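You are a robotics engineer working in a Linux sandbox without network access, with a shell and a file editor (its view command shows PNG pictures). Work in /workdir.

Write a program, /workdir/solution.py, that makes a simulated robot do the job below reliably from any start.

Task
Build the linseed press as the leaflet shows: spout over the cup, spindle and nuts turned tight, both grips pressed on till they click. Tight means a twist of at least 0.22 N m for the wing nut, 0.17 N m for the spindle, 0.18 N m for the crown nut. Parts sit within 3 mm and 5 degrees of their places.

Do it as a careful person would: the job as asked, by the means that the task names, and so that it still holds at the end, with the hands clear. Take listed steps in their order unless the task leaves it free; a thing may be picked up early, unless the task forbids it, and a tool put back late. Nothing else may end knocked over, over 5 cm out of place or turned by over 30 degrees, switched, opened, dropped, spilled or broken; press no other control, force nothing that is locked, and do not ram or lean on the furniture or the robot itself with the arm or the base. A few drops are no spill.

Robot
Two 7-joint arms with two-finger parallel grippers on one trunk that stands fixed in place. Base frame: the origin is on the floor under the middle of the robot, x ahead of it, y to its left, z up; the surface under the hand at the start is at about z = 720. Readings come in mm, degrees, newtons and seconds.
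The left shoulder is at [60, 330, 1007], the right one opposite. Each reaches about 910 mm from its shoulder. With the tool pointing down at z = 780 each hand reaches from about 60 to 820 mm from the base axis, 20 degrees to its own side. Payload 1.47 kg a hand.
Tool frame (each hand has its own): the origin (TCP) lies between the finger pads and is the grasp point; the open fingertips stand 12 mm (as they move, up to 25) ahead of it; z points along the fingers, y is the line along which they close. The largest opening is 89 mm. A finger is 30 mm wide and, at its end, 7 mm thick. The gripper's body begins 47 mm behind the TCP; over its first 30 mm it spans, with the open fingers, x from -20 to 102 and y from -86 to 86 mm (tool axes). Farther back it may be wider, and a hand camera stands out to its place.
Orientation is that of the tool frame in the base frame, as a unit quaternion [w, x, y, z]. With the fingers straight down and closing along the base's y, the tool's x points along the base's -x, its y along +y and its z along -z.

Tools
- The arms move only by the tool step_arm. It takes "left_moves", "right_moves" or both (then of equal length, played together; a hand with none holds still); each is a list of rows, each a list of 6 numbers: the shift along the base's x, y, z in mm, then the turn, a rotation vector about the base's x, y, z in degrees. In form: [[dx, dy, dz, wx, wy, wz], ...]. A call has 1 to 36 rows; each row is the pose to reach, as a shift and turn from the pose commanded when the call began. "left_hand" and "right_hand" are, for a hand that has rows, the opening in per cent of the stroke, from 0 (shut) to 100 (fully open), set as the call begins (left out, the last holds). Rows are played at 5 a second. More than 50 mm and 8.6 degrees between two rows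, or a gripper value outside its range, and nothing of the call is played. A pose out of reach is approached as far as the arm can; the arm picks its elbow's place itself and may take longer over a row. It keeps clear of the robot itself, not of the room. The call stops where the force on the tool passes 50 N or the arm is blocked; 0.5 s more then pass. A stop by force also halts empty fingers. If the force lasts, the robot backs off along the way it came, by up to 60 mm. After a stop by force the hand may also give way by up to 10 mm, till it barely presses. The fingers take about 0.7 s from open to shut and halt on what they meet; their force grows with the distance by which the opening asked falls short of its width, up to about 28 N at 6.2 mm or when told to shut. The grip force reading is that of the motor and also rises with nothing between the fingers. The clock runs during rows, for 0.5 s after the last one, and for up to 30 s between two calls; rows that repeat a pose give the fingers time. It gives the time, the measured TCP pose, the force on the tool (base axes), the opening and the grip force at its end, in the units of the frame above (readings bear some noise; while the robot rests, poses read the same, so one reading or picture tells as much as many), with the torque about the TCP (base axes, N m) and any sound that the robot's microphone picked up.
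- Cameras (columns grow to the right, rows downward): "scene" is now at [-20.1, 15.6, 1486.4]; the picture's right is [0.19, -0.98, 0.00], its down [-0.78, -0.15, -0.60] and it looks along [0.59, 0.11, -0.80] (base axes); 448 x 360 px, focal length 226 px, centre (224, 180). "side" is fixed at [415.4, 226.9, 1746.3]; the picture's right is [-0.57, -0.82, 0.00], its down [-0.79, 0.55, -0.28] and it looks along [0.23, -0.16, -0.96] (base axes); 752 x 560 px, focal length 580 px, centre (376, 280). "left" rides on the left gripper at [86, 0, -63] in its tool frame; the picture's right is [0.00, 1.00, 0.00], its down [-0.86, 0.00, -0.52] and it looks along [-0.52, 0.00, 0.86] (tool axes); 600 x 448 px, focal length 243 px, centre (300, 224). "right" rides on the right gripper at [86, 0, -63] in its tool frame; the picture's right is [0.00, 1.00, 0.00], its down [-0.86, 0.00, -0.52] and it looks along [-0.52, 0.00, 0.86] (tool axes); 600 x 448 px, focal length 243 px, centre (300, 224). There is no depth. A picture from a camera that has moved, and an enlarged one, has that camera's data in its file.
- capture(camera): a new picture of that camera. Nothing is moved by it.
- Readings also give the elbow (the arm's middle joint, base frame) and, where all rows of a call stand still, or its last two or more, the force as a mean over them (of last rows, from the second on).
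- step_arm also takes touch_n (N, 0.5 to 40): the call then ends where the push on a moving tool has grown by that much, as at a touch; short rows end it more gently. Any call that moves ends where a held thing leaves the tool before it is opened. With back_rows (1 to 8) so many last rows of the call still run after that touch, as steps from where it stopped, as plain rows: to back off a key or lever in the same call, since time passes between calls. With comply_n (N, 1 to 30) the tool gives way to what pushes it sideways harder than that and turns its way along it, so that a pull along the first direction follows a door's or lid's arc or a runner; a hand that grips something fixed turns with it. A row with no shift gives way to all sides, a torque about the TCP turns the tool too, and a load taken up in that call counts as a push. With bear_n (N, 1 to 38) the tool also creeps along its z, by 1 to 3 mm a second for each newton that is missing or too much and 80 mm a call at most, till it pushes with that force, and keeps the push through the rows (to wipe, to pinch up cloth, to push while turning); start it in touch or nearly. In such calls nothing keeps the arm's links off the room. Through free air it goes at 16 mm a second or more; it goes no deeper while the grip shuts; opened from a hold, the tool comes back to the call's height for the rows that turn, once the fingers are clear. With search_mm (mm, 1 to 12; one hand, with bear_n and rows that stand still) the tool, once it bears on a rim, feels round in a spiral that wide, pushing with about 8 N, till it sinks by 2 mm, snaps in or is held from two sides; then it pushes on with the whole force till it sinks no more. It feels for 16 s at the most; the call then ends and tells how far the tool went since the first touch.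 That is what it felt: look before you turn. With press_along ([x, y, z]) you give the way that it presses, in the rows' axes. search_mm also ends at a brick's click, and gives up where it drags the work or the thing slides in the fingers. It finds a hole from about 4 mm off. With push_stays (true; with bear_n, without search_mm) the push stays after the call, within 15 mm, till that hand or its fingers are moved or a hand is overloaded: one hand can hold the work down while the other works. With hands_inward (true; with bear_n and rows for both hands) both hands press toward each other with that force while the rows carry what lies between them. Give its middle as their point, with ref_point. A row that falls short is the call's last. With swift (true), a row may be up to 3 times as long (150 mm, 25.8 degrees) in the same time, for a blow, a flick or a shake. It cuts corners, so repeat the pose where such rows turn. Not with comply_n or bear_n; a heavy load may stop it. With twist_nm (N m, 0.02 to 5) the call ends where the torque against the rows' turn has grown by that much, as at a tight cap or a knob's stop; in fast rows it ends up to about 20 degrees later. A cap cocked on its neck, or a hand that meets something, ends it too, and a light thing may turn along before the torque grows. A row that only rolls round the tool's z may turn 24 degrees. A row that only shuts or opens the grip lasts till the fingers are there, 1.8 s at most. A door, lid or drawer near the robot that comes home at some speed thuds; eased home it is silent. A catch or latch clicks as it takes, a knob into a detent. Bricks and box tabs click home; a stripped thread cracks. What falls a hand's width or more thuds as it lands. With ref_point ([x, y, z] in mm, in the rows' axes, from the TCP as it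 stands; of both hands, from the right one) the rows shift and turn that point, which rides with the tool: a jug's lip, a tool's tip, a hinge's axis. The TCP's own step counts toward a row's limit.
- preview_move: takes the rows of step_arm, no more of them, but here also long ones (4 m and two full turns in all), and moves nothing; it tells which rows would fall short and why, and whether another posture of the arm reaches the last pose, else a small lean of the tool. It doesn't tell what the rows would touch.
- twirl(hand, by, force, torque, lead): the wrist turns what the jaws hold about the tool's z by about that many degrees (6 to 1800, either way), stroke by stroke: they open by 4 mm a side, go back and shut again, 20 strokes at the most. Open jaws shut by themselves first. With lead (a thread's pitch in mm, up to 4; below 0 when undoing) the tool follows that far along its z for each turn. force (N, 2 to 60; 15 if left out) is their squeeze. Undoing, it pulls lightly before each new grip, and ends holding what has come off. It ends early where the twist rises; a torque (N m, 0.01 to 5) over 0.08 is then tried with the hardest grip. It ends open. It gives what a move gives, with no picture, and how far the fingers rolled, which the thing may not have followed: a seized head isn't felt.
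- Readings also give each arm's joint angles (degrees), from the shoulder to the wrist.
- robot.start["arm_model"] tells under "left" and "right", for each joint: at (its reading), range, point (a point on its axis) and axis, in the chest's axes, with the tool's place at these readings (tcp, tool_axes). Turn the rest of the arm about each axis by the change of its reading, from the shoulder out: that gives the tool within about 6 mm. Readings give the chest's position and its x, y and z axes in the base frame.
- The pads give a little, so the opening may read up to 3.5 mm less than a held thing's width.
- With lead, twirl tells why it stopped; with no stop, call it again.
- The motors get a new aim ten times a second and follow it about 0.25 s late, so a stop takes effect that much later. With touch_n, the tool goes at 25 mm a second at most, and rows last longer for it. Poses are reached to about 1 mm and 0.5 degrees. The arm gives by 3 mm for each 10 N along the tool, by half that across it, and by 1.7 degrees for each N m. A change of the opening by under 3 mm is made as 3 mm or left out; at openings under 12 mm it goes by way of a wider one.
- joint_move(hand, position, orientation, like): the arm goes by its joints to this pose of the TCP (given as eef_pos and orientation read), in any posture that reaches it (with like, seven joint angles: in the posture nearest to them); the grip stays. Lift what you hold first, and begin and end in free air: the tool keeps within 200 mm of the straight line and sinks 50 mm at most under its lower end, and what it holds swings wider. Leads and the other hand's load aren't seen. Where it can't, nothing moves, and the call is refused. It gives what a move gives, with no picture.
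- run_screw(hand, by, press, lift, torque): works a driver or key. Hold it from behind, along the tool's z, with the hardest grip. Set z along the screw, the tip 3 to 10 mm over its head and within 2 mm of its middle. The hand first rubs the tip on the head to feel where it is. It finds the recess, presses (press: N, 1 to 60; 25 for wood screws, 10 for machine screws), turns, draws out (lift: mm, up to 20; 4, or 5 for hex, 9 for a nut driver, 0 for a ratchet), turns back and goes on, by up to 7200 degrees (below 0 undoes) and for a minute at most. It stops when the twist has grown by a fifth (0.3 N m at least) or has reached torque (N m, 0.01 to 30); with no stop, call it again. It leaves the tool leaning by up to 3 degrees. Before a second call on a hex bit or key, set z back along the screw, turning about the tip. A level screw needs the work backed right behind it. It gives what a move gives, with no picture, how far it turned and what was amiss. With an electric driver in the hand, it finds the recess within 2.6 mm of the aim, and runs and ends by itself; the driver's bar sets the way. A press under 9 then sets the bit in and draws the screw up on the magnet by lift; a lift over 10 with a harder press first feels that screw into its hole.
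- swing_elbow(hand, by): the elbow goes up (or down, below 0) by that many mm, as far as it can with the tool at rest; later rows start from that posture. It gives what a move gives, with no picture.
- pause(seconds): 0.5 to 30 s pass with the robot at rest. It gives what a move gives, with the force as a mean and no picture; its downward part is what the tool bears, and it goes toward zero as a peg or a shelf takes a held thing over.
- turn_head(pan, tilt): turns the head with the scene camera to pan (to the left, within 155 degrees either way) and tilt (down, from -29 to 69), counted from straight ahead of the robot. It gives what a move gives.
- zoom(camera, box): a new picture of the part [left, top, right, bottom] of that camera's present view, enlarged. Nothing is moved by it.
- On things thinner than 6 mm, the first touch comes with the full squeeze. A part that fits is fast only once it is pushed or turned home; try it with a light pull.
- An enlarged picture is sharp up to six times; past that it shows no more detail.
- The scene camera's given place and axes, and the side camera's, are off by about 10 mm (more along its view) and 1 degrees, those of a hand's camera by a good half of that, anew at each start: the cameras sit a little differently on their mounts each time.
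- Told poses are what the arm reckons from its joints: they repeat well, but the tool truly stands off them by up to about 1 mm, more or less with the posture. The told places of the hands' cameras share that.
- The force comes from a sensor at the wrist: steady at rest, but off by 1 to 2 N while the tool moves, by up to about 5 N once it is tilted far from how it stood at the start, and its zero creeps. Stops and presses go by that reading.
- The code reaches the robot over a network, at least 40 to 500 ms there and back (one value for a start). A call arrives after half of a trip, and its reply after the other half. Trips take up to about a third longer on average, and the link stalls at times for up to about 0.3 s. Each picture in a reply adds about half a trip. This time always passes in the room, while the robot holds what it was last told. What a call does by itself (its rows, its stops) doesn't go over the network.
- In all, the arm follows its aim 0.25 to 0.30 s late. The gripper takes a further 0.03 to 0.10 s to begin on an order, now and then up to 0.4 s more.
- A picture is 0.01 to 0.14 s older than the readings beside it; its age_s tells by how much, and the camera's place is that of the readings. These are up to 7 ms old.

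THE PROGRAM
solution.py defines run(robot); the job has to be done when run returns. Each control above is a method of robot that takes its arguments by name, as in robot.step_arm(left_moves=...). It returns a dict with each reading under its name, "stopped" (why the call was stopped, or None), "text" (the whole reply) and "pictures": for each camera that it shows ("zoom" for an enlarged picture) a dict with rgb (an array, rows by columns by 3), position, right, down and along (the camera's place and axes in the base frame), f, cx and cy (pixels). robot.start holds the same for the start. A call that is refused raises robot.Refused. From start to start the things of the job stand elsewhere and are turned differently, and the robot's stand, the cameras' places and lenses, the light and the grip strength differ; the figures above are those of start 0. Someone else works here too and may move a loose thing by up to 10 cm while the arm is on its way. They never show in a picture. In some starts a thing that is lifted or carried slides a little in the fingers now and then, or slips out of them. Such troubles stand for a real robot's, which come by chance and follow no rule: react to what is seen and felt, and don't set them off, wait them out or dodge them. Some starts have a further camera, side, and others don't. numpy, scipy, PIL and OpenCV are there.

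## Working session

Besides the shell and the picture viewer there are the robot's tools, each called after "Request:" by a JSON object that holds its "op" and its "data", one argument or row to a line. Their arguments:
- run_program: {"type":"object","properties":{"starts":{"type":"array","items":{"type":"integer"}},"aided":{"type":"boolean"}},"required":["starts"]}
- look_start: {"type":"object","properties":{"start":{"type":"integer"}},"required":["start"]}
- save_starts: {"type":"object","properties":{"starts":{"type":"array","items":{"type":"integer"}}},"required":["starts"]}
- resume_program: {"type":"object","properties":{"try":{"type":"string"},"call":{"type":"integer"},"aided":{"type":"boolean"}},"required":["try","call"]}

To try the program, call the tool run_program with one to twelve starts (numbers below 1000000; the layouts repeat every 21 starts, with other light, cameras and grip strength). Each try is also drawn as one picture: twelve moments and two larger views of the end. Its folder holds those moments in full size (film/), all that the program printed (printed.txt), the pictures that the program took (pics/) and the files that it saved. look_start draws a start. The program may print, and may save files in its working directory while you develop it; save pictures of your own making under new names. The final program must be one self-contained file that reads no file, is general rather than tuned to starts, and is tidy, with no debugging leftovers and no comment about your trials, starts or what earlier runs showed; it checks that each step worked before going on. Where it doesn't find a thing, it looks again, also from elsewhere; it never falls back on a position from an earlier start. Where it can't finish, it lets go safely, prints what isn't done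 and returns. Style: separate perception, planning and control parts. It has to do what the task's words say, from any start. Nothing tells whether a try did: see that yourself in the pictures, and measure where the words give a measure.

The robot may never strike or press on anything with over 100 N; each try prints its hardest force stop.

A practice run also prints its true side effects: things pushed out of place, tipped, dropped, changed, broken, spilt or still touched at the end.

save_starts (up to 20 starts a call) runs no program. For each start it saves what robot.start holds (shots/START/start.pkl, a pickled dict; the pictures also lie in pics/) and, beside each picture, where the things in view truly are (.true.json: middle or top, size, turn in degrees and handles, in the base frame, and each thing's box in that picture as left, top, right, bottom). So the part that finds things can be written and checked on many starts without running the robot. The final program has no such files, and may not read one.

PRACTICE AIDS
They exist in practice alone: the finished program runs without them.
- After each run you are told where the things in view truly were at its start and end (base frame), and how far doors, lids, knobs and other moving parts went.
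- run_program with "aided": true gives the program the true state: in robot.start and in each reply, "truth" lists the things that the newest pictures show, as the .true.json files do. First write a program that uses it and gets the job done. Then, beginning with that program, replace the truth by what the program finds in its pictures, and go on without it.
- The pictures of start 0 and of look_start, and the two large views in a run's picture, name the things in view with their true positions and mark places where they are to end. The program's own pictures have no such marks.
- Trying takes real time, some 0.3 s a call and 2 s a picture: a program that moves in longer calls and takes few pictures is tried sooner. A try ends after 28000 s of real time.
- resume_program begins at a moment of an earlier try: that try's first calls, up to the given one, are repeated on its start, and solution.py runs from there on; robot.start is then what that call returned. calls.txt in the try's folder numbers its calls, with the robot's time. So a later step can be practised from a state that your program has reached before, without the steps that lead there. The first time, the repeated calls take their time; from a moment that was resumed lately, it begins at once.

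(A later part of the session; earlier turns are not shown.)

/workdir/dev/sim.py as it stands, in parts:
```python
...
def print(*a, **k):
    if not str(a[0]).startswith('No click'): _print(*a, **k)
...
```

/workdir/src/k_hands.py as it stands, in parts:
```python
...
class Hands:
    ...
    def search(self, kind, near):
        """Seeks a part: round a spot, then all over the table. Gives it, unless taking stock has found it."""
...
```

View /tmp/m.png

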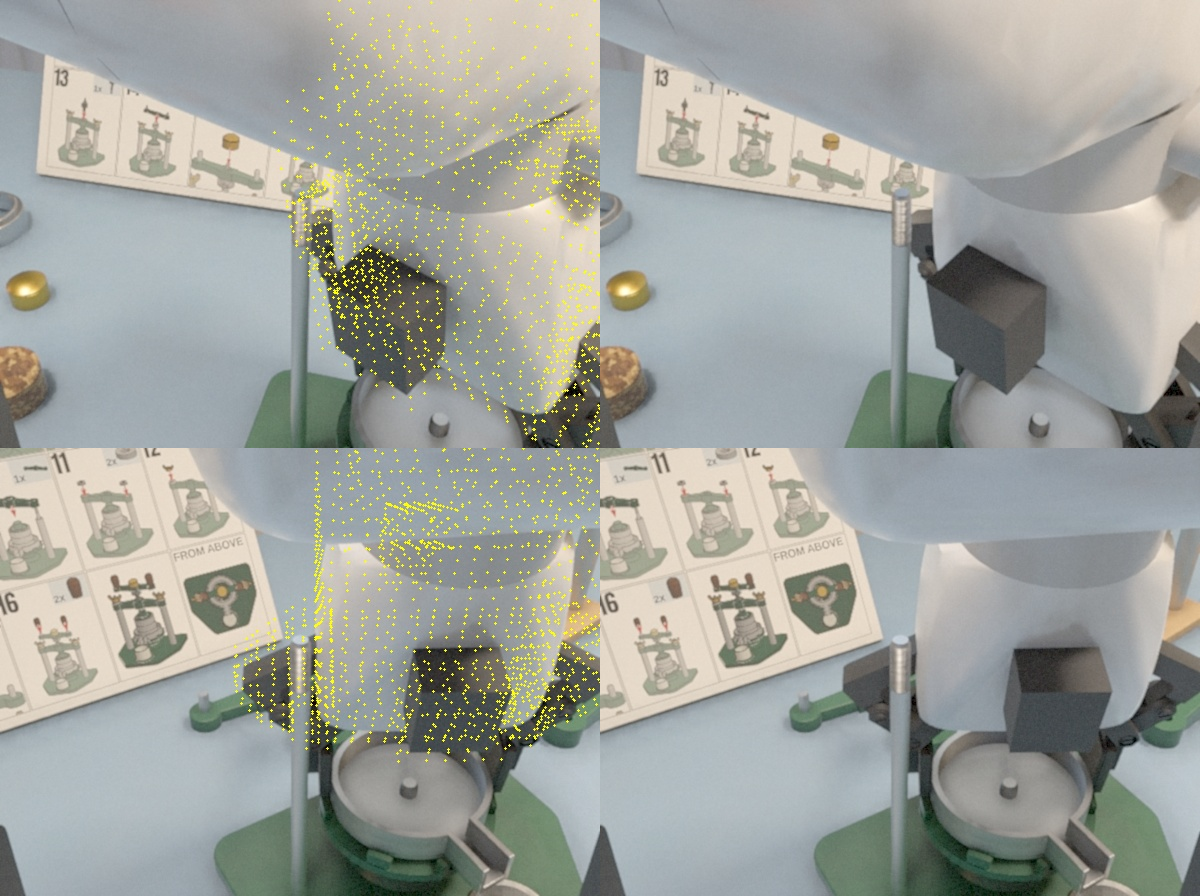

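```bash
cd /workdir && ls runs/036_start17/pics | tail -5; ls shots | head -3; f=$(ls shots/*/pics/*.true.json | head -1); head -c 700 $f; echo; cat runs/036_start17/printed.txt | head -c 1500; N=60 W=170 ./lg 036_start17 60 230 'STEP|line_up|LOWER|look_at_press|check|0.5|touch_n: 4} .*1x|[2-5]x.*touch_n: 4'
```

```text
976_zoom.png
987_zoom.json
987_zoom.png
998_zoom.json
998_zoom.png
0
1
10
{"time_s": 0.0, "things": [{"name": "press base", "centre": [603.0, 36.0, 811.0], "size": [196.0, 166.0, 182.0], "yaw": -90.0, "tilt": 0, "foot_top_z": [720.0, 902.0], "box": [139, 195, 269, 315]}, {"name": "catch cup", "centre": [485.0, 421.0, 736.0], "size": [42.0, 42.0, 32.0], "yaw": 159.0, "tilt": 0, "foot_top_z": [720.0, 752.0], "box": [411, 166, 444, 195]}, {"name": "drip pan", "centre": [717.0, 446.0, 729.0], "size": [84.0, 108.0, 18.0], "yaw": 99.0, "tilt": 0, "foot_top_z": [720.0, 738.0], "box": [388, 255, 430, 296]}, {"name": "drain plate", "centre": [526.0, 345.0, 726.0], "size": [42.0, 42.0, 12.0], "yaw": 82.0, "tilt": 0, "foot_top_z": [720.0, 732.0], "box": [365, 187, 390, 210]}
The press is built.
done 20 calls 940 cpu 96 wall 2655 ['57:grip slipped out of', '215:ring slipped out of', '278:place for ring is', '352:pillar slipped out of']
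[61] 75.1 J r {position: [405.9 28.9 1013.5]} -> [405.6 29.1 1014.5] F [0.4 0.5 0.4] w 14.1 [42 -8 5 124 -6 47 21] 
[62] 76.3 s r 3x[0. 0. 0.] -> [405.8 28.8 1013.4] F [0.5 0.6 0.0] w 14.1 
[63] 77.9 s r 1x[0. 0. 0.] {hand: 100.0} -> [405.8 28.8 1013.4] F [0.6 0.5 0.0] w 88.3 gf 0.2 
[71] 84.2 J r {position: [445.7 118.7 856.8]} -> [445.5 118.8 856.6] F [0.5 -1.4 -0.6] w 88.3 [58 48 2 66 -25 88 10] 
[73] PLAN cup 0.1s (left 1.1 lean 0 0 tcp [0.0 0.0 33.0] w 42 from [736.0 245.0 720.0] to [607.0 -1.0 734.0] 0 58.0 54.0)
[83] 106.0 J l {position: [642.0 59.5 833.7]} -> [641.6 59.5 833.9] F [-0.1 0.3 -0.3] w 41.6 [24 41 1 80 -1 59 -56] 
[86] FIT look_at_press base 0.85 n=642 at [596.9 -78.7 721.1] d [-1.1 0.7 0.6] w [0. 0. 0.]
[88] FIT look_in_hand cup 0.88 n=640 at [607.2 -0.5 760.2] d [-0. 0.1 1.1] w [0.1 -0.1 0.]
[89] FIT line_up base 0.86 n=670 at [596.3 -78.7 721.] d [-1.7 0.7 0.5] w [0. 0. 0.]
[91] 116.1 s l 9x[-0. -0. -13.] {touch_n: 4} -> [606.1 -1.0 768.8] F [0.3 0.5 0.0] w 41.6 [30 46 1 83 -1 51 -50] STOP touch; the commanded pose now lies on the rows line 
[91] LOWER True 1.5 (short 0.0)
[92] 117.1 s l 1x[0. 0. 0.] {hand: 60.8} -> [606.1 -1.0 768.7] F [0.4 0.5 0.0] w 53.6 gf 0.0 
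[94] FIT check cup 0.94 n=572 at [605.9 -0.9 736.] d [0.7 -0.8 1.8] w [0.2 0. 0.]
[94] =========== STEP 1 pan cpu 28 wall 217
[96] 125.3 J l {position: [729.7 137.9 884.6]} -> [730.2 137.8 884.7] F [0.5 0.2 0.2] w 53.6 [17 55 -2 48 2 77 112] 
[98] 128.3 s l 1x[0. 0. 0.] {hand: 100.0} -> [741.1 134.8 794.5] F [0.5 0.1 0.1] w 88.3 gf 0.0 
[101] 132.0 s l 10x[-0. 0. -40.] {touch_n: 5} -> [742.5 133.4 739.8] F [0.5 0.3 0.0] w 88.7 
[103] 135.4 s l 6x[0. 0. 55.] -> [742.6 134.1 794.7] F [0.2 0.5 -2.6] w 82.5 
[108] FIT look_at_press base 0.88 n=541 at [597.9 -76.4 720.4] d [1.5 2.3 -0.1] w [0. 0. 0.2]
[111] FIT line_up base 0.87 n=507 at [596.9 -78.5 721.5] d [0.5 0.2 1.] w [0. 0. 0.2]
[112] 150.6 s l 6x[0.75 -0.05 -15.85 0.15 0.22 0.22] -> [596.7 -78.7 802.4] F [0.5 0.2 -2.4] w 82.5 
[113] 152.4 s l 6x[-0. -0. -9.] {touch_n: 4} -> [597.3 -78.8 794.6] F [-0.2 0.5 -0.8] w 82.5 
[113] LOWER True 3.5 (short 2)
[116] FIT check pan 0.78 n=856 at [597.1 -78.9 773.6] d [0.2 -0.3 1.4] w [0.1 -0. 0.2]
[116] =========== STEP 2 plate cpu 30 wall 257
[116] PLAN plate 0.4s (left 7.9 lean 0 0 tcp [0.0 0.0 25.0] w 43.2 from [341.0 237.0 720.0] to [597.0 -79.0 775.0] 0 59.2 49.2)
[118] 161.2 J l {position: [341.0 237.2 919.6]} -> [341.4 237.6 919.4] F [0.7 0.3 0.1] w 88.7 [19 -32 -1 154 0 58 4] 
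[121] 164.4 s l 2x[0.28 -1.68 -15.] {hand: 66.7} -> [341.0 234.7 784.6] F [0.5 0.4 0.4] w 58.7 gf 0.2 
[126] 173.8 s l 4x[0. 0. 120.] -> [532.0 33.6 914.0] F [0.5 0.0 -2.1] w 43.5 
[128] FIT look_at_press base 0.84 n=455 at [596.8 -78.4 720.9] d [0. 0.1 0.4] w [0. 0. -0.1]
[131] FIT line_up pan 0.74 n=660 at [597.2 -79. 773.6] d [0.3 -0.4 1.4] w [0. 0. 0.]
[132] 179.9 s l 6x[0.46 -0.52 -15.02 -0.03 0.04 -0.] -> [597.5 -79.4 818.5] F [0.7 0.2 -1.3] w 43.5 
[134] 183.3 s l 2x[-0. -0. -3.] {touch_n: 4} -> [597.9 -79.7 802.3] F [0.3 -0.1 -1.5] w 43.5 
[134] LOWER True 2.4 (short 3)
[135] 184.4 s l 1x[0. 0. 0.] {hand: 55.4} -> [598.1 -80.0 803.1] F [0.0 -0.4 0.5] w 48.8 gf 0.0 
[137] FIT check plate 0.92 n=1126 at [598.2 -79. 777.9] d [1. -0. 2.7] w [0.2 -0.2 0.]
[137] =========== STEP 3 ring cpu 31 wall 286
[147] 207.0 s l 7x[-12. -0.12 210.] -> [722.7 336.7 1017.0] F [0.7 0.5 -1.0] w 57.6 
[149] FIT look_at_press base 0.86 n=541 at [597.4 -77.4 721.4] d [0.5 1.2 0.9] w [0. 0. 0.1]
[152] FIT line_up plate 0.88 n=518 at [598.1 -79.2 777.9] d [0.9 -0.2 2.7] w [0. 0. 0.]
[153] 213.3 s l 5x[1. -0.28 -14.4 -0.3 -0.16 -0.] -> [598.9 -80.1 827.6] F [0.5 0.2 -1.3] w 57.6 
[155] LOWER True 4.2 (short 4.5)
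[158] FIT check ring 0.82 n=1378 at [598.5 -79.5 778.1] d [0.4 -0.4 2.9] w [0.5 0.2 0.]
[158] =========== STEP 4 puck cpu 36 wall 328
[158] PLAN puck 1.0s (left 5.2 lean 0 0 tcp [0.0 0.0 34.0] w 41.6 from [449.0 244.0 720.0] to [598.0 -79.0 787.0] 0 57.6 53.6)
[163] FIT look_at puck 0.73 n=409 at [449. 242.6 720.4] d [-0.5 -1.6 0.4] w [0. 0. 0.]
[164] 227.4 s l 2x[-0.52 -1.63 -15.] {hand: 64.9} -> [449.0 242.0 793.6] F [0.6 0.5 0.1] w 58.0 gf 0.1 
[165] 230.0 s l 10x[-0. -0. -40.] {touch_n: 5} -> [449.3 242.3 754.7] F [0.5 0.3 -0.1] w 58.0 
[167] 232.6 s l 3x[0. 0. 0.] {hand: 48.2} -> [449.3 242.3 754.7] F [0.5 0.3 -0.1] w 42.8 gf 0.1 
[168] 233.8 s l 3x[0. 0. 0.] {hand: 44.7} -> [449.3 242.3 754.8] F [0.5 0.2 0.1] w 41.2 gf 2.3 
[170] 238.1 J l {position: [533.5 33.3 804.8]} -> [533.2 34.7 805.0] F [0.5 0.0 -0.5] w 41.2 [32 28 0 107 0 45 -4] 
[173] FIT look_at_press base 0.89 n=436 at [596.7 -78.1 720.9] d [-0. 0.4 0.4] w [0. 0. -0.2]
[176] FIT line_up ring 0.80 n=1116 at [598.6 -79.7 777.9] d [0.5 -0.5 2.7] w [0. 0. 0.]
[179] 250.3 s l 5x[-0. -0. -6.] {touch_n: 4} -> [599.7 -80.0 822.4] F [0.8 -0.1 0.7] w 41.2 [36 50 2 67 -2 62 2] STOP touch; the commanded pose now lies on the rows line 
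[179] LOWER True -2.5 (short 0.0)
[180] 251.3 s l 1x[0. 0. 0.] {hand: 60.4} -> [599.7 -79.9 822.3] F [0.5 0.2 0.0] w 53.6 gf 0.2 
[182] FIT check puck 0.70 n=429 at [599.6 -79.9 789.8] d [0.9 -0.3 2.6] w [0.2 -0.2 0.]
[182] =========== STEP 5 ring cpu 38 wall 362
[184] 257.6 J l {position: [592.6 261.2 891.2]} -> [593.4 259.7 891.7] F [0.5 0.4 0.1] w 53.6 [8 17 0 108 0 55 7] 
[189] 265.4 s l 10x[-0. -0. -40.] {touch_n: 5} -> [595.3 260.1 746.3] F [0.5 0.1 0.2] w 74.9 
```

```bash
cd /workdir && for s in 17 18; do python3 - $s <<'E'
import sys,re
L=open(f'/workdir/runs/036_start{sys.argv[1]}/log.txt').read().split('\n')
on=False;nxt=0
for l in L:
    m=re.search(r'STEP (\d+)',l)
    if m: on=4<=int(m.group(1))<=7
    if not on: continue
    if nxt: print(l[:170]); nxt-=1; continue
    if re.search('STEP|line_up|look_at_press|check|TROUB',l): print(l[:150])
    if 'LOWER' in l: print(prev[:150]); print(l); nxt=2
    prev=l
E
done; grep -l . runs/036_start17/*.txt; ls runs/036_start17 | head -50 | tr '\n' ' '
```

```text
[158] =========== STEP 4 puck cpu 36 wall 328
[173]   FIT look_at_press base 0.89 n=436 at [596.7 -78.1 720.9] d [-0.   0.4  0.4] w [ 0.   0.  -0.2]
[176]   FIT line_up ring 0.80 n=1116 at [598.6 -79.7 777.9] d [ 0.5 -0.5  2.7] w [0. 0. 0.]
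[179] 250.3 step_arm l 5x[-0. -0. -6.  0.  0.  0.] {'touch_n': 4} -> [599.7, -80.0, 822.4] F [0.8, -0.1, 0.7] w 41.2 [36, 50, 2, 67, -2, 62, 2] STOP i
[179]   LOWER True -2.5 (short 0.0)
[180] 251.3 step_arm l 1x[0. 0. 0. 0. 0. 0.] {'left_hand': 60.4} -> [599.7, -79.9, 822.3] F [0.5, 0.2, 0.0] w 53.6 gf 0.2   
[181] 252.7 step_arm l 4x[ 0.11  0.14 40.    0.    0.    0.  ]  -> [599.8, -79.4, 862.5] F [0.1, 0.4, -0.1] w 53.6   
[182]   FIT check puck 0.70 n=429 at [599.6 -79.9 789.8] d [ 0.9 -0.3  2.6] w [ 0.2 -0.2  0. ]
[182] =========== STEP 5 ring cpu 38 wall 362
[195]   FIT look_at_press base 0.87 n=383 at [596.6 -78.4 720.5] d [-0.2  0.2  0. ] w [ 0.   0.  -0.1]
[198]   FIT line_up ring 0.82 n=969 at [599.4 -80.1 778.2] d [ 1.3 -0.9  3. ] w [0. 0. 0.]
[201] 282.4 step_arm l 10x[ -0.   0. -14.   0.  -0.   0.] {'touch_n': 4} -> [600.0, -80.6, 825.4] F [0.5, 0.0, 0.8] w 56.8 [36, 50, 2, 66, -2, 63, 2] 
[201]   LOWER True 0.0 (short 0.0)
[202] 283.8 step_arm l 4x[-1.27  0.79  0.    0.    0.    0.  ] {'touch_n': 4} -> [598.6, -79.4, 825.2] F [0.1, -0.3, 0.0] w 56.8   
[203] 284.8 step_arm l 1x[0. 0. 0. 0. 0. 0.] {'left_hand': 79.3} -> [598.7, -79.4, 825.2] F [0.3, 0.1, 0.3] w 70.9 gf 0.1   
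[205]   FIT check ring 0.84 n=1380 at [598.8 -79.  796.2] d [0.7 0.2 3.1] w [ 0.4  0.1 -0. ]
[205] =========== STEP 6 ring cpu 41 wall 397
[215] TROUBLE the ring slipped out of the fingers
[249] TROUBLE joint_move was refused: it found no way there; nothing moved
[273]   FIT line_up ring 0.41 n=1385 at [598.1 -80.9 793.4] d [-0.  -1.6  0.3] w [0. 0. 0.]
[278]   FIT look_at_press base 0.84 n=813 at [597.2 -80.5 720.9] d [ 0.5 -0.1  0.4] w [ 0.  0. -0.]
[278] TROUBLE the place for the ring is not clearly seen
[283]   FIT line_up ring 0.38 n=1334 at [597.9 -81.3 793.6] d [-0.1 -0.2  0.5] w [0. 0. 0.]
[286] 436.3 step_arm r 2x[0. 0. 0. 0. 0. 0.] {'bear_n': 8, 'search_mm': 3, 'press_along': [0, 0, -1]} -> [601.6, -82.3, 836.2] F [-4.5, -1.6, 7.4] M [
[286]   LOWER True -0.4 (short 0.0)
[287] 437.7 step_arm r 4x[-1.24  0.77  0.    0.    0.    0.  ] {'touch_n': 4} -> [601.5, -82.2, 836.2] F [-2.2, -1.1, 6.6] M [-0.19, -0.09, -0.15] w 56.8   
[288] 439.6 step_arm r 1x[0. 0. 0. 0. 0. 0.] {'right_hand': 79.3} -> [601.2, -82.3, 836.1] F [-0.8, 1.7, 0.6] M [-0.2, -0.03, -0.14] w 70.5 gf 0.0   
[290]   FIT check ring 0.38 n=656 at [597.5 -82.6 811.4] d [ 0.8 -1.8  0.4] w [-2.3 -0.1  0. ]
[298] =========== STEP 7 piston cpu 63 wall 630
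[308]   FIT look_at_press base 0.80 n=511 at [597.6 -80.3 721.2] d [0.9 0.1 0.7] w [ 0.  0. -0.]
[311]   FIT line_up ring 0.81 n=1135 at [602.1 -81.1 814.5] d [ 5.4 -0.7  3.5] w [0. 0. 0.]
[315] 476.2 step_arm r 7x[  0.   0. -10.  -0.   0.   0.] {'touch_n': 4} -> [602.1, -80.7, 863.4] F [0.0, -0.3, -2.6] w 23.6 [24, 30, 1, 93, -1, 57, 1]
[315]   LOWER True -1.0 (short 0.0)
[316] 477.8 step_arm r 5x[-1.49  0.18  0.    0.    0.    0.  ] {'touch_n': 4} -> [601.5, -80.9, 864.1] F [0.3, -0.3, -2.6] w 23.6   
[317] 478.8 step_arm r 1x[0. 0. 0. 0. 0. 0.] {'right_hand': 40.5} -> [601.0, -80.5, 864.1] F [0.3, -0.3, 0.3] w 36.5 gf 0.1   
[319]   FIT check piston 0.81 n=456 at [600.9 -81.6 813.4] d [ 0.2 -0.7  2.2] w [ 0.1 -0.3  0. ]
[146] =========== STEP 4 puck cpu 34 wall 316
[160]   FIT look_at_press base 0.87 n=684 at [637.1  -0.5 719.2] d [-0.5 -0.3 -1.3] w [ 0.   0.  -0.2]
[163]   FIT line_up ring 0.79 n=1096 at [638.9  -1.3 777.8] d [ 0.6 -0.5  2.6] w [0. 0. 0.]
[166] 249.9 step_arm l 5x[-0.  0. -6. -0. -0. -0.] {'touch_n': 4} -> [639.2, -1.6, 821.5] F [-0.3, 0.5, 1.6] w 40.4   
[166]   LOWER True -3.5 (short 0.0)
[167] 251.0 step_arm l 1x[0. 0. 0. 0. 0. 0.] {'left_hand': 60.4} -> [638.9, -1.7, 820.6] F [-0.4, 0.5, 0.0] w 53.2 gf 0.1   
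[168] 252.5 step_arm l 4x[-0.01 -0.01 40.    0.    0.    0.  ]  -> [639.3, -1.5, 861.4] F [-0.5, 0.3, -0.4] w 53.2   
[169]   FIT check puck 0.67 n=424 at [639.7  -2.  789.4] d [ 0.8 -0.7  2.2] w [ 0.  -0.1 -0. ]
[169] =========== STEP 5 ring cpu 36 wall 357
[183]   FIT look_at_press base 0.78 n=612 at [638.2  -2.3 719.5] d [ 0.7 -2.2 -1. ] w [0.  0.  0.3]
[186]   FIT line_up ring 0.81 n=973 at [640.1  -1.5 778.2] d [ 1.9 -0.7  3. ] w [0. 0. 0.]
[189] 288.1 step_arm r 10x[ -0.   0. -14.   0.   0.   0.] {'touch_n': 4} -> [640.8, -0.7, 820.2] F [0.9, 0.1, 0.1] w 58.8 [29, 48, 1, 70, -1, 61, -16]
[189]   LOWER True -0.0 (short 0.0)
[190] 289.8 step_arm r 5x[-1.34  0.67  0.    0.    0.    0.  ] {'touch_n': 4} -> [638.9, -0.2, 820.3] F [0.6, -0.6, -0.1] w 58.8   
[191] 290.9 step_arm r 1x[0. 0. 0. 0. 0. 0.] {'right_hand': 79.3} -> [638.9, -0.2, 820.3] F [0.5, 0.0, -0.1] w 70.3 gf 0.1   
[193]   FIT check ring 0.82 n=1379 at [638.9  -0.6 796.5] d [0.1 0.3 3.4] w [-0.2  0.1  0. ]
[193] =========== STEP 6 ring cpu 39 wall 397
[198] TROUBLE the ring is not where it was
[230]   FIT look_at_press base 0.87 n=729 at [637.5   0.  720. ] d [-0.   0.2 -0.5] w [ 0.  0. -0.]
[233]   FIT line_up ring 0.83 n=848 at [637.4  -0.3 795.8] d [-1.3  0.4  2.7] w [0. 0. 0.]
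[235] 363.4 step_arm l 9x[  0.  -0. -13.  -0.  -0.   0.] {'touch_n': 4} -> [626.1, -0.8, 838.1] F [-0.3, 0.0, -0.3] w 58.3 [34, 34, -2, 98, -18, 33, 4
[235]   LOWER True -0.1 (short 0.0)
[236] 364.5 step_arm l 2x[0.11 0.17 0.   0.   0.   0.  ] {'touch_n': 4} -> [626.1, -0.8, 838.1] F [-0.4, 0.1, -0.2] w 58.3   
[237] 365.6 step_arm l 1x[0. 0. 0. 0. 0. 0.] {'left_hand': 79.3} -> [626.0, -0.0, 838.1] F [-0.7, 0.0, -0.4] w 70.8 gf 0.1   
[239]   FIT check ring 0.80 n=1384 at [638.1  -0.4 814.1] d [ 0.6 -0.2  3.1] w [-0.1 -0.1  0. ]
[239] =========== STEP 7 piston cpu 56 wall 499
[252]   FIT look_at_press base 0.85 n=562 at [638.7  -1.1 721.4] d [ 1.2 -0.9  0.9] w [ 0.   0.  -0.2]
[255]   FIT line_up ring 0.77 n=1068 at [639.7  -1.1 814.4] d [ 2.1 -0.9  3.4] w [0. 0. 0.]
[258] 411.9 step_arm r 2x[0. 0. 0. 0. 0. 0.] {'bear_n': 8, 'search_mm': 3, 'press_along': [0, 0, -1]} -> [640.6, -0.9, 859.8] F [-1.7, 0.2, 6.2] M [-0
[258]   LOWER True -4.5 (short 0.0)
[259] 413.4 step_arm r 4x[-1.38  0.59  0.    0.    0.    0.  ] {'touch_n': 4} -> [640.5, -0.9, 859.7] F [1.7, 0.6, 5.6] w 23.6   
[260] 415.4 step_arm r 1x[0. 0. 0. 0. 0. 0.] {'right_hand': 40.5} -> [640.4, -0.9, 860.4] F [0.7, 0.1, 0.0] w 36.0 gf 0.0   
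[262]   FIT check piston 0.76 n=454 at [640.7  -0.8 813.7] d [ 2.5 -0.2  2.5] w [-0.3  0.1 -0. ]
runs/036_start17/calls.txt
runs/036_start17/log.txt
runs/036_start17/printed.txt
calls.txt ck_116.pkl ck_137.pkl ck_158.pkl ck_182.pkl ck_205.pkl ck_215.pkl ck_278.pkl ck_298.pkl ck_319.pkl ck_342.pkl ck_352.pkl ck_390.pkl ck_413.pkl ck_437.pkl ck_459.pkl ck_46.pkl ck_562.pkl ck_57.pkl ck_667.pkl ck_745.pkl ck_789.pkl ck_852.pkl ck_896.pkl ck_94.pkl ck_940.pkl dbg film film.png log.txt pics printed.txt solution.py 
```

```bash
cd /workdir && python3 dev/pm.py 036_start17 268 312 0.7 'line_up,check,identify'; cat src/c_edges.py | sed -n 95,270p
```

```text
        self.lay(pose)

    def __len__(self):
        return len(self.points)

    def lay(self, pose):
        self.pixels = self.view.project(apply(pose, self.points))
        self.along = unit(self.view.project(apply(pose, self.points + 0.1 * self.tangents)) - self.pixels)
        self.normals = self.along[:, ::-1] * (1, -1)

    def search(self, reach):
        """Finds, along each normal, the sub-pixel offsets of edges and how clear they are."""
        across = np.arange(-reach - 2, reach + 3.0)
        grid = (self.pixels[:, None, None] + across[None, :, None, None] * self.normals[:, None, None]
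                + np.arange(-3, 4, 1.5)[None, None, :, None] * self.along[:, None, None])
        profile = self.view.sample(grid).mean(2)
        slope = np.linalg.norm(profile[:, 2:] - profile[:, :-2], axis=2) / 2
        before, middle, after = slope[:, :-2], slope[:, 1:-1], slope[:, 2:]
        peak = (middle >= before) & (middle > after)
        self.offsets = across[2:-2] + 0.5 * (before - after) / np.minimum(before - 2 * middle + after, -1e-6) * peak
        floor = 2.2 * self.view.noise + 0.15 * slope.max(1, keepdims=True)
        self.clarity = peak * middle ** 4 / (middle ** 4 + floor ** 4)

    def pull(self, at, spread):
        """For model edges at these offsets: the way to the edges that match them, and their weight."""
        gap = self.offsets - at[:, None]
        weight = self.clarity * np.exp(-0.5 * (gap / spread) ** 2)
        total = weight.sum(1)
        return (weight * gap).sum(1) / np.maximum(total, 1e-9), total / (total + 0.15)

    def agreement(self):
        """For each edge point, how well an edge of the picture lies right on it."""
        self.search(3)
        return (self.clarity * np.exp(-0.5 * (self.offsets / 1.2) ** 2)).max(1)

    def votes(self, reach, shrink):
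        """The mean edge response for each shift of the whole outline by up to reach shrunk pixels."""
        maps = self.view.edge_maps(shrink)
        rows, columns = maps[0].shape
        total = np.zeros((2 * reach + 1, 2 * reach + 1), np.float32)
        kinds = np.round(np.arctan2(self.normals[:, 1], self.normals[:, 0]) * 8 / np.pi).astype(int) % 8
        weights = (np.bincount(kinds)[kinds] + 3.0) ** -0.5
        corners = np.round((self.pixels + 0.5) / shrink).astype(int) - reach
        for (u, v), kind, weight in zip(corners, kinds, weights / weights.sum()):
            u0, v0, u1, v1 = max(u, 0), max(v, 0), min(u + len(total), columns), min(v + len(total), rows)
            if u1 > u0 and v1 > v0:
                total[v0 - v:v1 - v, u0 - u:u1 - u] += weight * maps[kind][v0:v1, u0:u1]
        return total


def adjust(scene, slack, spreads=(4.0, 2.5, 1.5, 1.0)):
    """Finds the parameters that lay the model's edges on those of the pictures.

    scene(parameters) lists (view, camera, shape, pose); slack tells how far each parameter may
    be off zero. Returns the parameters, the share of edges that agree and the number of points.
    """
    slack = np.asarray(slack, float)
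    values = np.zeros(len(slack))
    outlines = []
    for index, spread in enumerate(spreads):
        items = scene(values)
        if index in (0, 2):
            outlines = [Outline(view, shape, view.camera @ inverse(camera) @ pose)
                        for view, camera, shape, pose in items]
        used = [k for k, outline in enumerate(outlines) if len(outline)]
        if not used:
            return values, 0.0, 0
        nudged = [scene(values + 0.01 * step) for step in np.eye(len(values))]
        slopes = []
        for k in used:
            outline, (view, camera, _, pose) = outlines[k], items[k]
            outline.lay(view.camera @ inverse(camera) @ pose)
            outline.search(int(2.5 * spread) + 2)
            pixels = np.array([view.project(apply(other[k][3], outline.points), other[k][1]) for other in nudged])
            slopes.append(((pixels - outline.pixels) * outline.normals).sum(2).T / 0.01)
        slope = np.vstack(slopes)
        change = np.zeros(len(values))
        for _ in range(6):
            gap, weight = map(np.concatenate, zip(*(outlines[k].pull(s @ change, spread)
                                                    for k, s in zip(used, slopes))))
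            weight = weight / spread ** 2
            matrix = slope.T @ (weight[:, None] * slope) + np.diag(slack ** -2)
            change += np.linalg.solve(matrix, slope.T @ (weight * gap) - (values + change) / slack ** 2)
        values = values + change
    agreement = []
    for outline, (view, camera, _, pose) in zip(outlines, scene(values)):
        if len(outline):
            outline.lay(view.camera @ inverse(camera) @ pose)
            agreement.append(outline.agreement())
    agreement = np.concatenate(agreement)
    return values, float(agreement.mean()), len(agreement)


class Fit:
    """A pose found for a shape, with the share of its edge points that the pictures confirm."""

    CHANCE = 0.35  # about the share that a wrong pose can reach

    def __init__(self, pose, score=0.0, points=0):
        self.pose, self.score, self.points = pose, score, points

    @property
    def evidence(self):
        return (self.score - self.CHANCE) * self.points

    @property
    def sure(self):
        return self.score > 0.5 and self.evidence > 20


def refine(views, shape, pose, slack, axes=None, spreads=(4.0, 2.5, 1.5, 1.0)):
    """Fits a pose that is nearly right. slack: three shifts and three turns along the given axes."""
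    axes = np.eye(3) if axes is None else axes[:3, :3]
    slack = np.asarray(slack, float)
    free = slack > 0
    pivot = apply(pose, shape.middle)

    def placed(values):
        step = np.zeros(6)
        step[free] = values
        return moved(turned_about(pose, pivot, axes @ step[3:]), axes @ step[:3])

    def scene(values):
        at = placed(values)
        return [(view, view.camera, shape, at) for view in views]

    values, score, points = adjust(scene, slack[free], spreads)
    return Fit(placed(values), score, points)


def sweep(view, shape, poses, reach, plane=(X, Y), keep=3):
    """Slides each pose by up to reach in a plane and returns the best few places, best first."""
    found = []
    for pose in poses:
        middle = apply(pose, shape.middle)
        size = view.pixel_size(middle)
        shrink = int(np.clip(round(0.5 / size), 1, 4))
        outline = Outline(view, shape, pose, spacing=4.0 * shrink)
        if len(outline) < 12:
            continue
        middle = apply(pose, outline.points.mean(0))
        slope = np.column_stack([view.project(middle + way) - view.project(middle) for way in plane])
        span = int(min(reach * np.abs(slope).sum(1).max() / shrink, 110)) + 1
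        votes = outline.votes(span, shrink)
        rows, columns = np.nonzero(votes >= cv2.dilate(votes, np.ones((5, 5))))
        steps = np.linalg.solve(slope, np.array([columns - span, rows - span], float) * shrink).T
        scores = votes[rows, columns] * (np.linalg.norm(steps, axis=1) <= reach)
        found += [Fit(moved(pose, steps[k] @ np.array(plane)), float(scores[k]), len(outline))
                  for k in np.argsort(-scores)[:keep] if scores[k] > 0]
    return sorted(found, key=lambda fit: -fit.score)[:keep]


def locate(views, shape, poses, reach, slack, axes=None, keep=3):
    """Searches about the given poses and returns the best fit."""
    plane = (X, Y) if axes is None else (axes[:3, 0], axes[:3, 1])
    fits = [refine(views, shape, rough.pose, slack, axes) for rough in sweep(views[0], shape, poses, reach, plane, keep)]
    return max(fits, key=lambda fit: fit.score, default=Fit(poses[0]))


def follow(view, shape, pose, reach, slack, turns=(0,)):
    """Fits a shape that should have this pose, and searches round it where that does not fit well."""
    fit = refine([view], shape, pose, slack)
    if fit.score < 0.82:
        poses = [turned_about(pose, apply(pose, shape.middle), angle * Z) for angle in turns]
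        other = locate([view], shape, poses, reach, slack)
        if other.score > fit.score + 0.03 and other.evidence > fit.evidence:
            return other
    return fit


def refine_in_all(views, shape, pose, slack):
    """Fits a pose to views from several sides, which may disagree by a trifle. slack is along the shape's axes."""
    pose = refine(views, shape, pose, slack, pose, (9.0, 6.0, 4.0, 3.0)).pose
    fits = [refine([view], shape, pose, (0.6, 0.6, 0.3, 0, 0, 0)) for view in views]
    points = sum(fit.points for fit in fits)
    return Fit(pose, sum(fit.score * fit.points for fit in fits) / max(points, 1), points)
```

View /tmp/m.png

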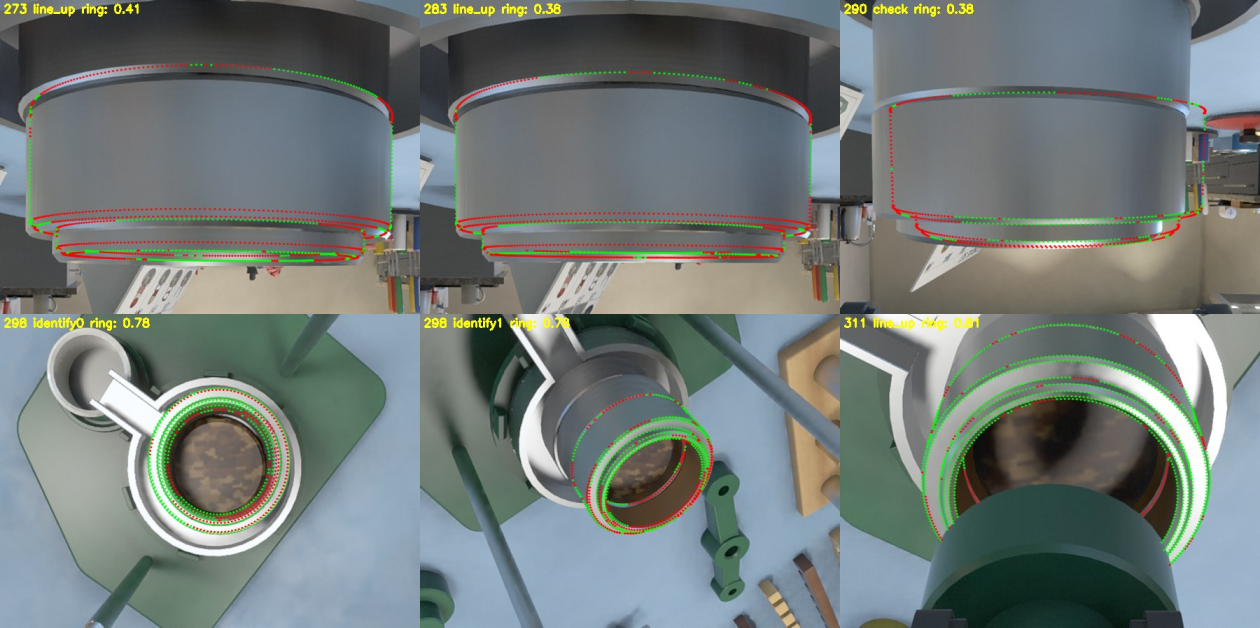

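```bash
cd /workdir && cp -r src /tmp/src_036 && sed -n 1,110p src/a_geometry.py
```

```text
import collections
import contextlib
import copy
import functools
import itertools
import re

import cv2
import numpy as np
from scipy.spatial.transform import Rotation

# =============================================================================
# Geometry: poses are 4x4 matrices, lengths are mm and angles are degrees
# =============================================================================

X, Y, Z = np.eye(3)


def norm(v):
    return float(np.linalg.norm(v))


def unit(v):
    v = np.asarray(v, float)
    return v / np.maximum(np.linalg.norm(v, axis=-1, keepdims=True), 1e-12)


def wrap(angle, period=360.0):
    return (angle + period / 2) % period - period / 2


def bearing(v):
    return float(np.degrees(np.arctan2(v[1], v[0])))


def heading(angle):
    return np.array([np.cos(np.radians(angle)), np.sin(np.radians(angle)), 0.0])


def angle_between(a, b):
    return float(np.degrees(np.arccos(np.clip(unit(a) @ unit(b), -1, 1))))


def rotation(vector):
    """The matrix of a rotation vector."""
    return cv2.Rodrigues(np.radians(np.asarray(vector, float)))[0]


def rotation_vector(matrix):
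    return np.degrees(Rotation.from_matrix(matrix[:3, :3]).as_rotvec())


def frame(position=(0, 0, 0), axes=None):
    pose = np.eye(4)
    pose[:3, 3] = position
    if axes is not None:
        pose[:3, :3] = axes[:3, :3]
    return pose


def shift(x=0.0, y=0.0, z=0.0):
    return frame((x, y, z))


def turn(x=0.0, y=0.0, z=0.0):
    return frame(axes=rotation((x, y, z)))


def inverse(pose):
    back = pose[:3, :3].T
    return frame(-back @ pose[:3, 3], back)


def thinned(points, spacing):
    """One point from each cube of that size."""
    return points[np.unique((points // spacing) @ (1.0, 4096.0, 4096.0 ** 2), return_index=True)[1]]


def apply(pose, points):
    return np.asarray(points, float) @ pose[:3, :3].T + pose[:3, 3]


def moved(pose, by):
    return frame(pose[:3, 3] + by, pose)


def turned_about(pose, pivot, vector):
    """The pose after a turn by a rotation vector about a point, both in the base frame."""
    matrix = rotation(vector)
    return frame(pivot + matrix @ (pose[:3, 3] - pivot), matrix @ pose[:3, :3])


def swing(source, target):
    """The shortest rotation vector that takes one direction to another."""
    return unit(np.cross(source, target)) * angle_between(source, target)


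def between(a, b, share):
    """The pose at a share of the straight way from a to b."""
    vector = rotation_vector(b[:3, :3] @ a[:3, :3].T)
    return frame(a[:3, 3] + share * (b[:3, 3] - a[:3, 3]), rotation(vector * share) @ a[:3, :3])


def distance(a, b):
    """How far two poses are apart, as a length and an angle."""
    return norm(a[:3, 3] - b[:3, 3]), norm(rotation_vector(a[:3, :3] @ b[:3, :3].T))


def lean(pose):
    return angle_between(pose[:3, 2], Z)
```

```bash
cd /workdir && cat dev/sim.py; cat dev/simall; sed -n 140,242p src/f_planning.py
```

```text
"""Planning-only simulation: perfect perception and tracking. usage: sim.py layout[,layout...] [verbose]"""
exec(open('/workdir/dev/ck.py').read())
import time
VERB = [False]
def say(*a):
    if VERB[0]: print('   ', *a)
class Fake:
    class Refused(Exception): pass
    def __init__(s, start):
        s.start = start; s.r = dict(start); s.ch = {k: Chain(start, k) for k in ('left', 'right')}; s.aim = {}; s.job = None; s.held = None; s.notes = []
    def put(s, side, pose):
        a, c = s.ch[side].solve([pose])
        s.aim[side] = pose
        s.r[side + '_eef_pos'] = pose[:3, 3]; s.r[side + '_orientation'] = np.roll(Rotation.from_matrix(pose[:3, :3]).as_quat(), 1); s.r[side + '_joint angles'] = a[0]
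        tool = s.ch[side].forward(a)[0][0]
        if distance(tool, pose)[0] > 3: s.notes.append(f'unreach{s.job.done}:{pose[:3,3].round().tolist()}')
        s.r['stopped'] = None; s.r['text'] = ''
        return dict(s.r)
    def step_arm(s, **k):
        side = 'left' if 'left_moves' in k else 'right'; row = np.array(k[side + '_moves'][-1]); a = s.aim[side]
        if side + '_hand' in k: s.r[side + '_gripper_width'] = k[side + '_hand'] * STROKE / 100
        return s.put(side, frame(a[:3, 3] + row[:3], rotation(row[3:]) @ a[:3, :3]))
    def joint_move(s, hand, position, orientation, like):
        return s.put(hand, frame(position, Rotation.from_quat(np.roll(orientation, -1)).as_matrix()))
def _shut(self, width): self.open_to(width - 1); return True
Arm.shut_on = Arm.pinch = _shut
Scene.look_at = lambda *a: True
Scene.look_at_press = lambda *a: True
Hands.look_in_hand = lambda *a: None
Eye.close_up = lambda self, *a, **k: types.SimpleNamespace(eye=(self.arm.pose @ self.mount)[:3, 3])
def follow(view, shape, pose, *a, **k): return Fit(pose, .9, 500)
def _rt(self, step):
    c = step.carrier(self.scene); self.hands.two_views(apply(c.pose, step.turned.middle), step.turned.radius + 8, c); c.rest_at(c.pose @ turn(z=RNG.uniform(0, 180)))
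Fitter.read_turn = _rt
def _lower(self, step, seat):
    h = self.hands; h.arm.move(shift(z=step.short) @ h.load.tool_for(seat, step.period)); return True
Fitter.lower = _lower
_screw = Fitter.screw
def _tight(self, thread): return .5
Fitter.tighten = _tight
_roll = Arm.roll
def roll(self, angle, sink=0., **k):
    _roll(self, angle, sink); return 'twist' if 'twist_nm' in k and 'bear_n' not in k else None
Arm.roll = roll
_ng = Fitter.new_grip
def ng(self, thread, centre):
    _ng(self, thread, centre); self.hands.arm.open_to(self.scene.built[-1].kind.holds[0].width)
Fitter.new_grip = ng
_open = Arm.open_to
def open_to(self, opening):
    if opening == 0 and sys._getframe(1).f_code.co_name == 'screw': opening = self.link.robot.job.scene.built[-1].kind.holds[0].width
    return _open(self, opening)
Arm.open_to = open_to
_press = Fitter.press
def press(self, step): self.presses[step] = 5; _press(self, step)
Fitter.press = press
def _examine(self, kind, spot, guesses=(), subject=None):
    self.two_views(spot + 8 * Z, kind.shape.radius + 25, subject)
    return Thing(kind, guesses[0], .9, True)
Hands.examine = _examine
Hands.find_press = lambda self: None
_plan0 = plan_transfer
def plan_transfer(kind, *a, **k):
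    t = time.process_time(); p = _plan0(kind, *a, **k)
    say('PLAN', kind.name, f'{time.process_time()-t:.1f}s', p and (p.side, round(float(p.cost), 1), 'lean', round(180 - lean(p.source @ p.grasp.pose)), round(180 - lean(p.target @ p.grasp.pose)), 'tcp', p.grasp.pose[:3, 3].round().tolist(), 'w', p.grasp.width, 'from', p.source[:3, 3].round().tolist(), 'to', p.target[:3, 3].round().tolist(), round(lean(p.target))))
    return p
_T0 = Trouble.__init__
def _t(self, *a): say('TROUBLE', *a, sys._getframe(2).f_code.co_name, sys._getframe(3).f_code.co_name); NOTES.append(f'T{JOB[0].done}:' + a[0][:30]); _T0(self, *a)
Trouble.__init__ = _t
def note(cls, name):
    f = getattr(cls, name)
    def g(self, thing, *a, **k):
        r = f(self, thing, *a, **k); (r or r is None) and NOTES.append(f'{name}{JOB[0].done}:{thing.kind.name}'); return r
    setattr(cls, name, g)
for _n in ('move_aside', 'draw_near'):
    if hasattr(Hands, _n): note(Hands, _n)
_haul = Hands.haul
def haul(self, thing, plan):
    NOTES.append(f'{"grip" if plan.opening else "rake"} {plan.side} lean {180-lean(plan.pose):.0f} at {(plan.pose[:3, 3]-thing.middle).round().tolist()} way {plan.way.round().tolist()}'); _haul(self, thing, plan)
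    if plan.opening > 60 and thing.kind is not BASE:
        along = bearing(thing.pose[:3, 0 if thing.kind.period else 2]); thing.rest_at(turned_about(thing.pose, thing.middle, wrap(bearing(plan.pose[:3, 1]) + 90 - along, 180) * Z))
Hands.haul = haul
_det = Router.detour
def detour(self, start, goal):
    t = time.process_time(); r = _det(self, start, goal); NOTES.append(f'detour{JOB[0].done}:{None if r is None else len(r)}/{time.process_time()-t:.1f}s')
    say('DETOUR', start[:3, 3].round(), goal[:3, 3].round(), None if r is None else self.chain.forward(r)[0][:, :3, 3].round().tolist()); return r
Router.detour = detour
NOTES = []; JOB = [None]; RNG = np.random.default_rng(0)
_print = print
def scene_of(n):
    return ck(f'{"027" if n < 12 else "028"}_start{n}', 46)
def make(n, edit=None):
    sc, _, d = scene_of(n)
    sc.unknown[:21] = TABLE
    for t in sc.loose:
        if t.kind is RING: sc.unknown[tuple(slice(c - 4, c + 5) for c in Terrain.cells(t.middle, COARSE))] = TABLE
        t.rest_at(moved(t.pose, (TABLE + 12 * (t.kind is PILLAR) - t.points[:, 2].min()) * Z))
    if edit: edit(sc)
    rb = Fake(d['start']); job = rb.job = JOB[0] = Job(rb); job.scene.__dict__.update(sc.__dict__); NOTES.clear(); rb.notes = NOTES
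    for side, arm in job.hands.arms.items():
        job.hands.link.readings = rb.put(side, d['aims'][side]); arm.aim = d['aims'][side]
    return job
def simulate(n, edit=None, steps=None):
    job = make(n, edit); t = time.process_time()
    if job.scene.missing(): NOTES.append('MISSING ' + str({k.name: c for k, c in job.scene.missing().items()}))
    global ATTEMPTS; ATTEMPTS = 3
    job.draw_base_near()
    for step in STEPS[:steps]:
        say('STEP', job.done, step.kind.name)
        try: job.do(step)
        except Trouble as e:
            NOTES.append(f'FAIL{job.done}:{step.kind.name}'); sc = job.scene; job.hands.load = None; sc.lost.clear()
            if len(sc.built) == job.done:
                things = [t_ for t_ in sc.loose if t_.kind is step.kind]
                if things: NOTES.append(str(things[0].middle[:2].round().tolist())); sc.loose.remove(things[0])
                sc.built.append(Thing(step.kind, step.seat_pose(sc)))
            job.done += 1
            for side, arm in job.hands.arms.items():
                job.hands.link.readings = job.hands.link.robot.put(side, station(400, 480 * np.sign(arm.chain.shoulder[1]))); arm.aim = arm.pose
    print(n, f'{time.process_time()-t:.0f}s', [x for i, x in enumerate(NOTES) if x not in NOTES[:i]], flush=True)
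    return job
def print(*a, **k):
    if not str(a[0]).startswith('No click'): _print(*a, **k)
if __name__ == '__main__' and sys.argv[0].endswith('sim.py'):
    VERB[0] = len(sys.argv) > 2
    for n in sys.argv[1].split(','): simulate(int(n))
#!/bin/bash
export OMP_NUM_THREADS=1 OPENBLAS_NUM_THREADS=1; cd /workdir
(timeout 570 python3 dev/sim.py $1 > /tmp/s1.txt 2>&1 &  timeout 570 python3 dev/sim.py $2 > /tmp/s2.txt 2>&1; wait); cut -c1-800 /tmp/s1.txt /tmp/s2.txt | sed "s/'//g" | tail -50
        """The cost of each pose as a place to stop at; infinite where it is out of reach or near anything."""
        angles, costs = self.chain.solve(poses)
        within = np.isfinite(costs)
        if within.any():
            costs[within] += np.where(self.roomy(poses[within], angles[within]), 0, np.inf)
        return costs

    def over(self, end, level):
        """A roomy pose at that level from which the way to the end is straight and free, with its joint angles."""
        inward, rise = -heading(bearing(end[:3, 3] - self.chain.shoulder)), max(level - end[2, 3], 0)
        backs = np.array([0, 12, 25, 50, 80, 120, 170, 230])
        poses = np.array([moved(end, rise * Z + back * inward) for back in backs])
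        angles, costs = self.chain.solve(poses)
        if abs(angles[0, 6]) > self.chain.ROLL_LIMIT:
            costs[0] = 0
        for k in np.flatnonzero(np.isfinite(costs) & (backs <= 1.5 * rise) & self.roomy(poses, angles)):
            if k == 0:
                return poses[k], angles[k]
            way = np.array([between(end, poses[k], share) for share in np.linspace(0, 1, int((rise + backs[k]) / 4))[2:]])
            if (hand_clear(way, (self.opening,), self.terrain).all() and self.terrain.clear(way, self.points, BODY_MARGINS[0]).all()
                    and self.chain.links_clear(np.linspace(self.chain.solve([end])[0][0], angles[k], 10), self.terrain).all()):
                return poses[k], angles[k]
        return None

    def route(self, start, goal, ceiling=TABLE + 490):
        """The lowest two poses, over the start and over the goal, between which the joints can swing freely."""
        for level in np.arange(min(start[2, 3], goal[2, 3]), ceiling, 30):
            ends = self.over(start, level), self.over(goal, level)
            if all(ends):
                angles = np.linspace(ends[0][1], ends[1][1], int(np.abs(ends[1][1] - ends[0][1]).max() / 1.5) + 10)
                if self.roomy(self.chain.forward(angles)[0], angles).all():
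                    return ends
        return None

    def top_of(self, pose):
        """The pose raised till it is roomy, or as far as the arm reaches."""
        poses = np.array([shift(z=rise) @ pose for rise in range(0, 250, 10)])
        angles, costs = self.chain.solve(poses)
        onward = np.isfinite(costs[1:]) & ~self.roomy(poses, angles)[:-1]
        return poses[np.argmin(np.append(onward, False))]

    def is_free(self, first, last, ends):
        """Whether the joints can swing between two postures. The margin may be small near the two ends of a way."""
        angles = np.linspace(first, last, int(np.abs((last - first) * (1, 1, 0, 0.7, 0.5, 0.5, 0.2)).max() / 0.4) + 2)
        poses = self.chain.forward(angles)[0]
        away = np.min([np.linalg.norm(poses[:, :3, 3] - end[:3, 3], axis=1) for end in ends], axis=0)
        if not (self.chain.allows(last) and np.all(poses[:, 2, 2] < -0.15) and self.chain.links_clear(angles, self.terrain).all()):
            return False
        for margin, beyond in ((TRAVEL_MARGIN, 110), (14.0, 65), (BODY_MARGINS[1], 25), (BODY_MARGINS[0], 0)):
            if not self.terrain.clear(poses[away > beyond], self.points, margin).all():
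                return False
            poses, away = poses[away <= beyond], away[away <= beyond]
        return True

    def detour(self, start, goal):
        """Postures along a winding way, found by trying at random from both ends up to a tucked arm. None if there is none."""
        dice, halves = np.random.default_rng(0), []
        for root in self.chain.solve([start, goal])[0]:
            ways, tucked = [[root]], np.array([root[0], *Chain.TUCKED, root[6]])
            for _ in range(1500):
                way = ways[int(len(ways) * dice.random() ** 0.5)]
                posture = way[-1] + dice.random() * (dice.normal(size=7) * (4, 4, 0, 8, 10, 10, 20) + 0.15 * (tucked - way[-1]))
                if self.is_free(way[-1], posture, (start, goal)):
                    ways.append(way + [posture])
                    if self.is_free(posture, tucked, (start, goal)):
                        break
            else:
                return None
            halves.append(ways[-1] + [tucked])
        postures, way = halves[0][1:] + halves[1][::-1], halves[0][:1]
        while postures:
            free = [k for k, posture in enumerate(postures) if self.is_free(way[-1], posture, (start, goal))]
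            if not free:
                return None
            way.append(postures[free[-1]])
            postures = postures[free[-1] + 1:]
        return np.array(way[1:])

    def foot(self, start, goal):
        """A low stop beside the goal, so that a load goes most of the way close over the table. None if there is none."""
        level = TABLE + 50 - apply(frame(axes=goal), self.points)[:, 2].min()
        spots = np.array([goal[:3, 3] + reach * heading(angle) for reach in range(70, 260, 20) for angle in range(0, 360, 20)])
        poses = np.array([frame((*spot[:2], level), goal) for spot in spots])
        lengths = [np.linalg.norm(spots[:, :2] - end[:2, 3], axis=1) for end in (start, goal)]
        angles = self.chain.solve([start, goal, *poses])[0]
        swings = [np.abs(angles - end).max(1) for end in angles[:2]]
        costs = lengths[0] + 3 * lengths[1] + 20 * self.rate(poses) + 4 * (swings[0] + swings[1] - swings[0][1])[2:]
        for k in np.argsort(costs)[:12:2]:
            if costs[k] < 3 * norm((goal - start)[:2, 3]) and self.route(start, poses[k], max(level, start[2, 3]) + 35):
                return poses[k]
        return None


LINE_OF_SIGHT = turn(y=-18)[:3, 2]  # in the tool frame: where the camera sees well past the fingers


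def viewpoints(spot, ranges):
    """Tool poses from which the camera looks at a spot from these distances, and the way that each looks."""
    axes = np.array([turn(z=angle) @ turn(x=aside) @ DOWN @ turn(y=pitch) for angle in range(0, 360, 30)
                     for aside in (0, -25, 25) for pitch in (-20, 0, 18, 40)] * len(ranges))
    ways = axes[:, :3, :3] @ LINE_OF_SIGHT
    axes[:, :3, 3] = spot - ways * np.repeat(ranges, len(axes) // len(ranges))[:, None] - axes[:, :3, :3] @ CAMERA_MOUNT[:3, 3]
    return axes, ways
```

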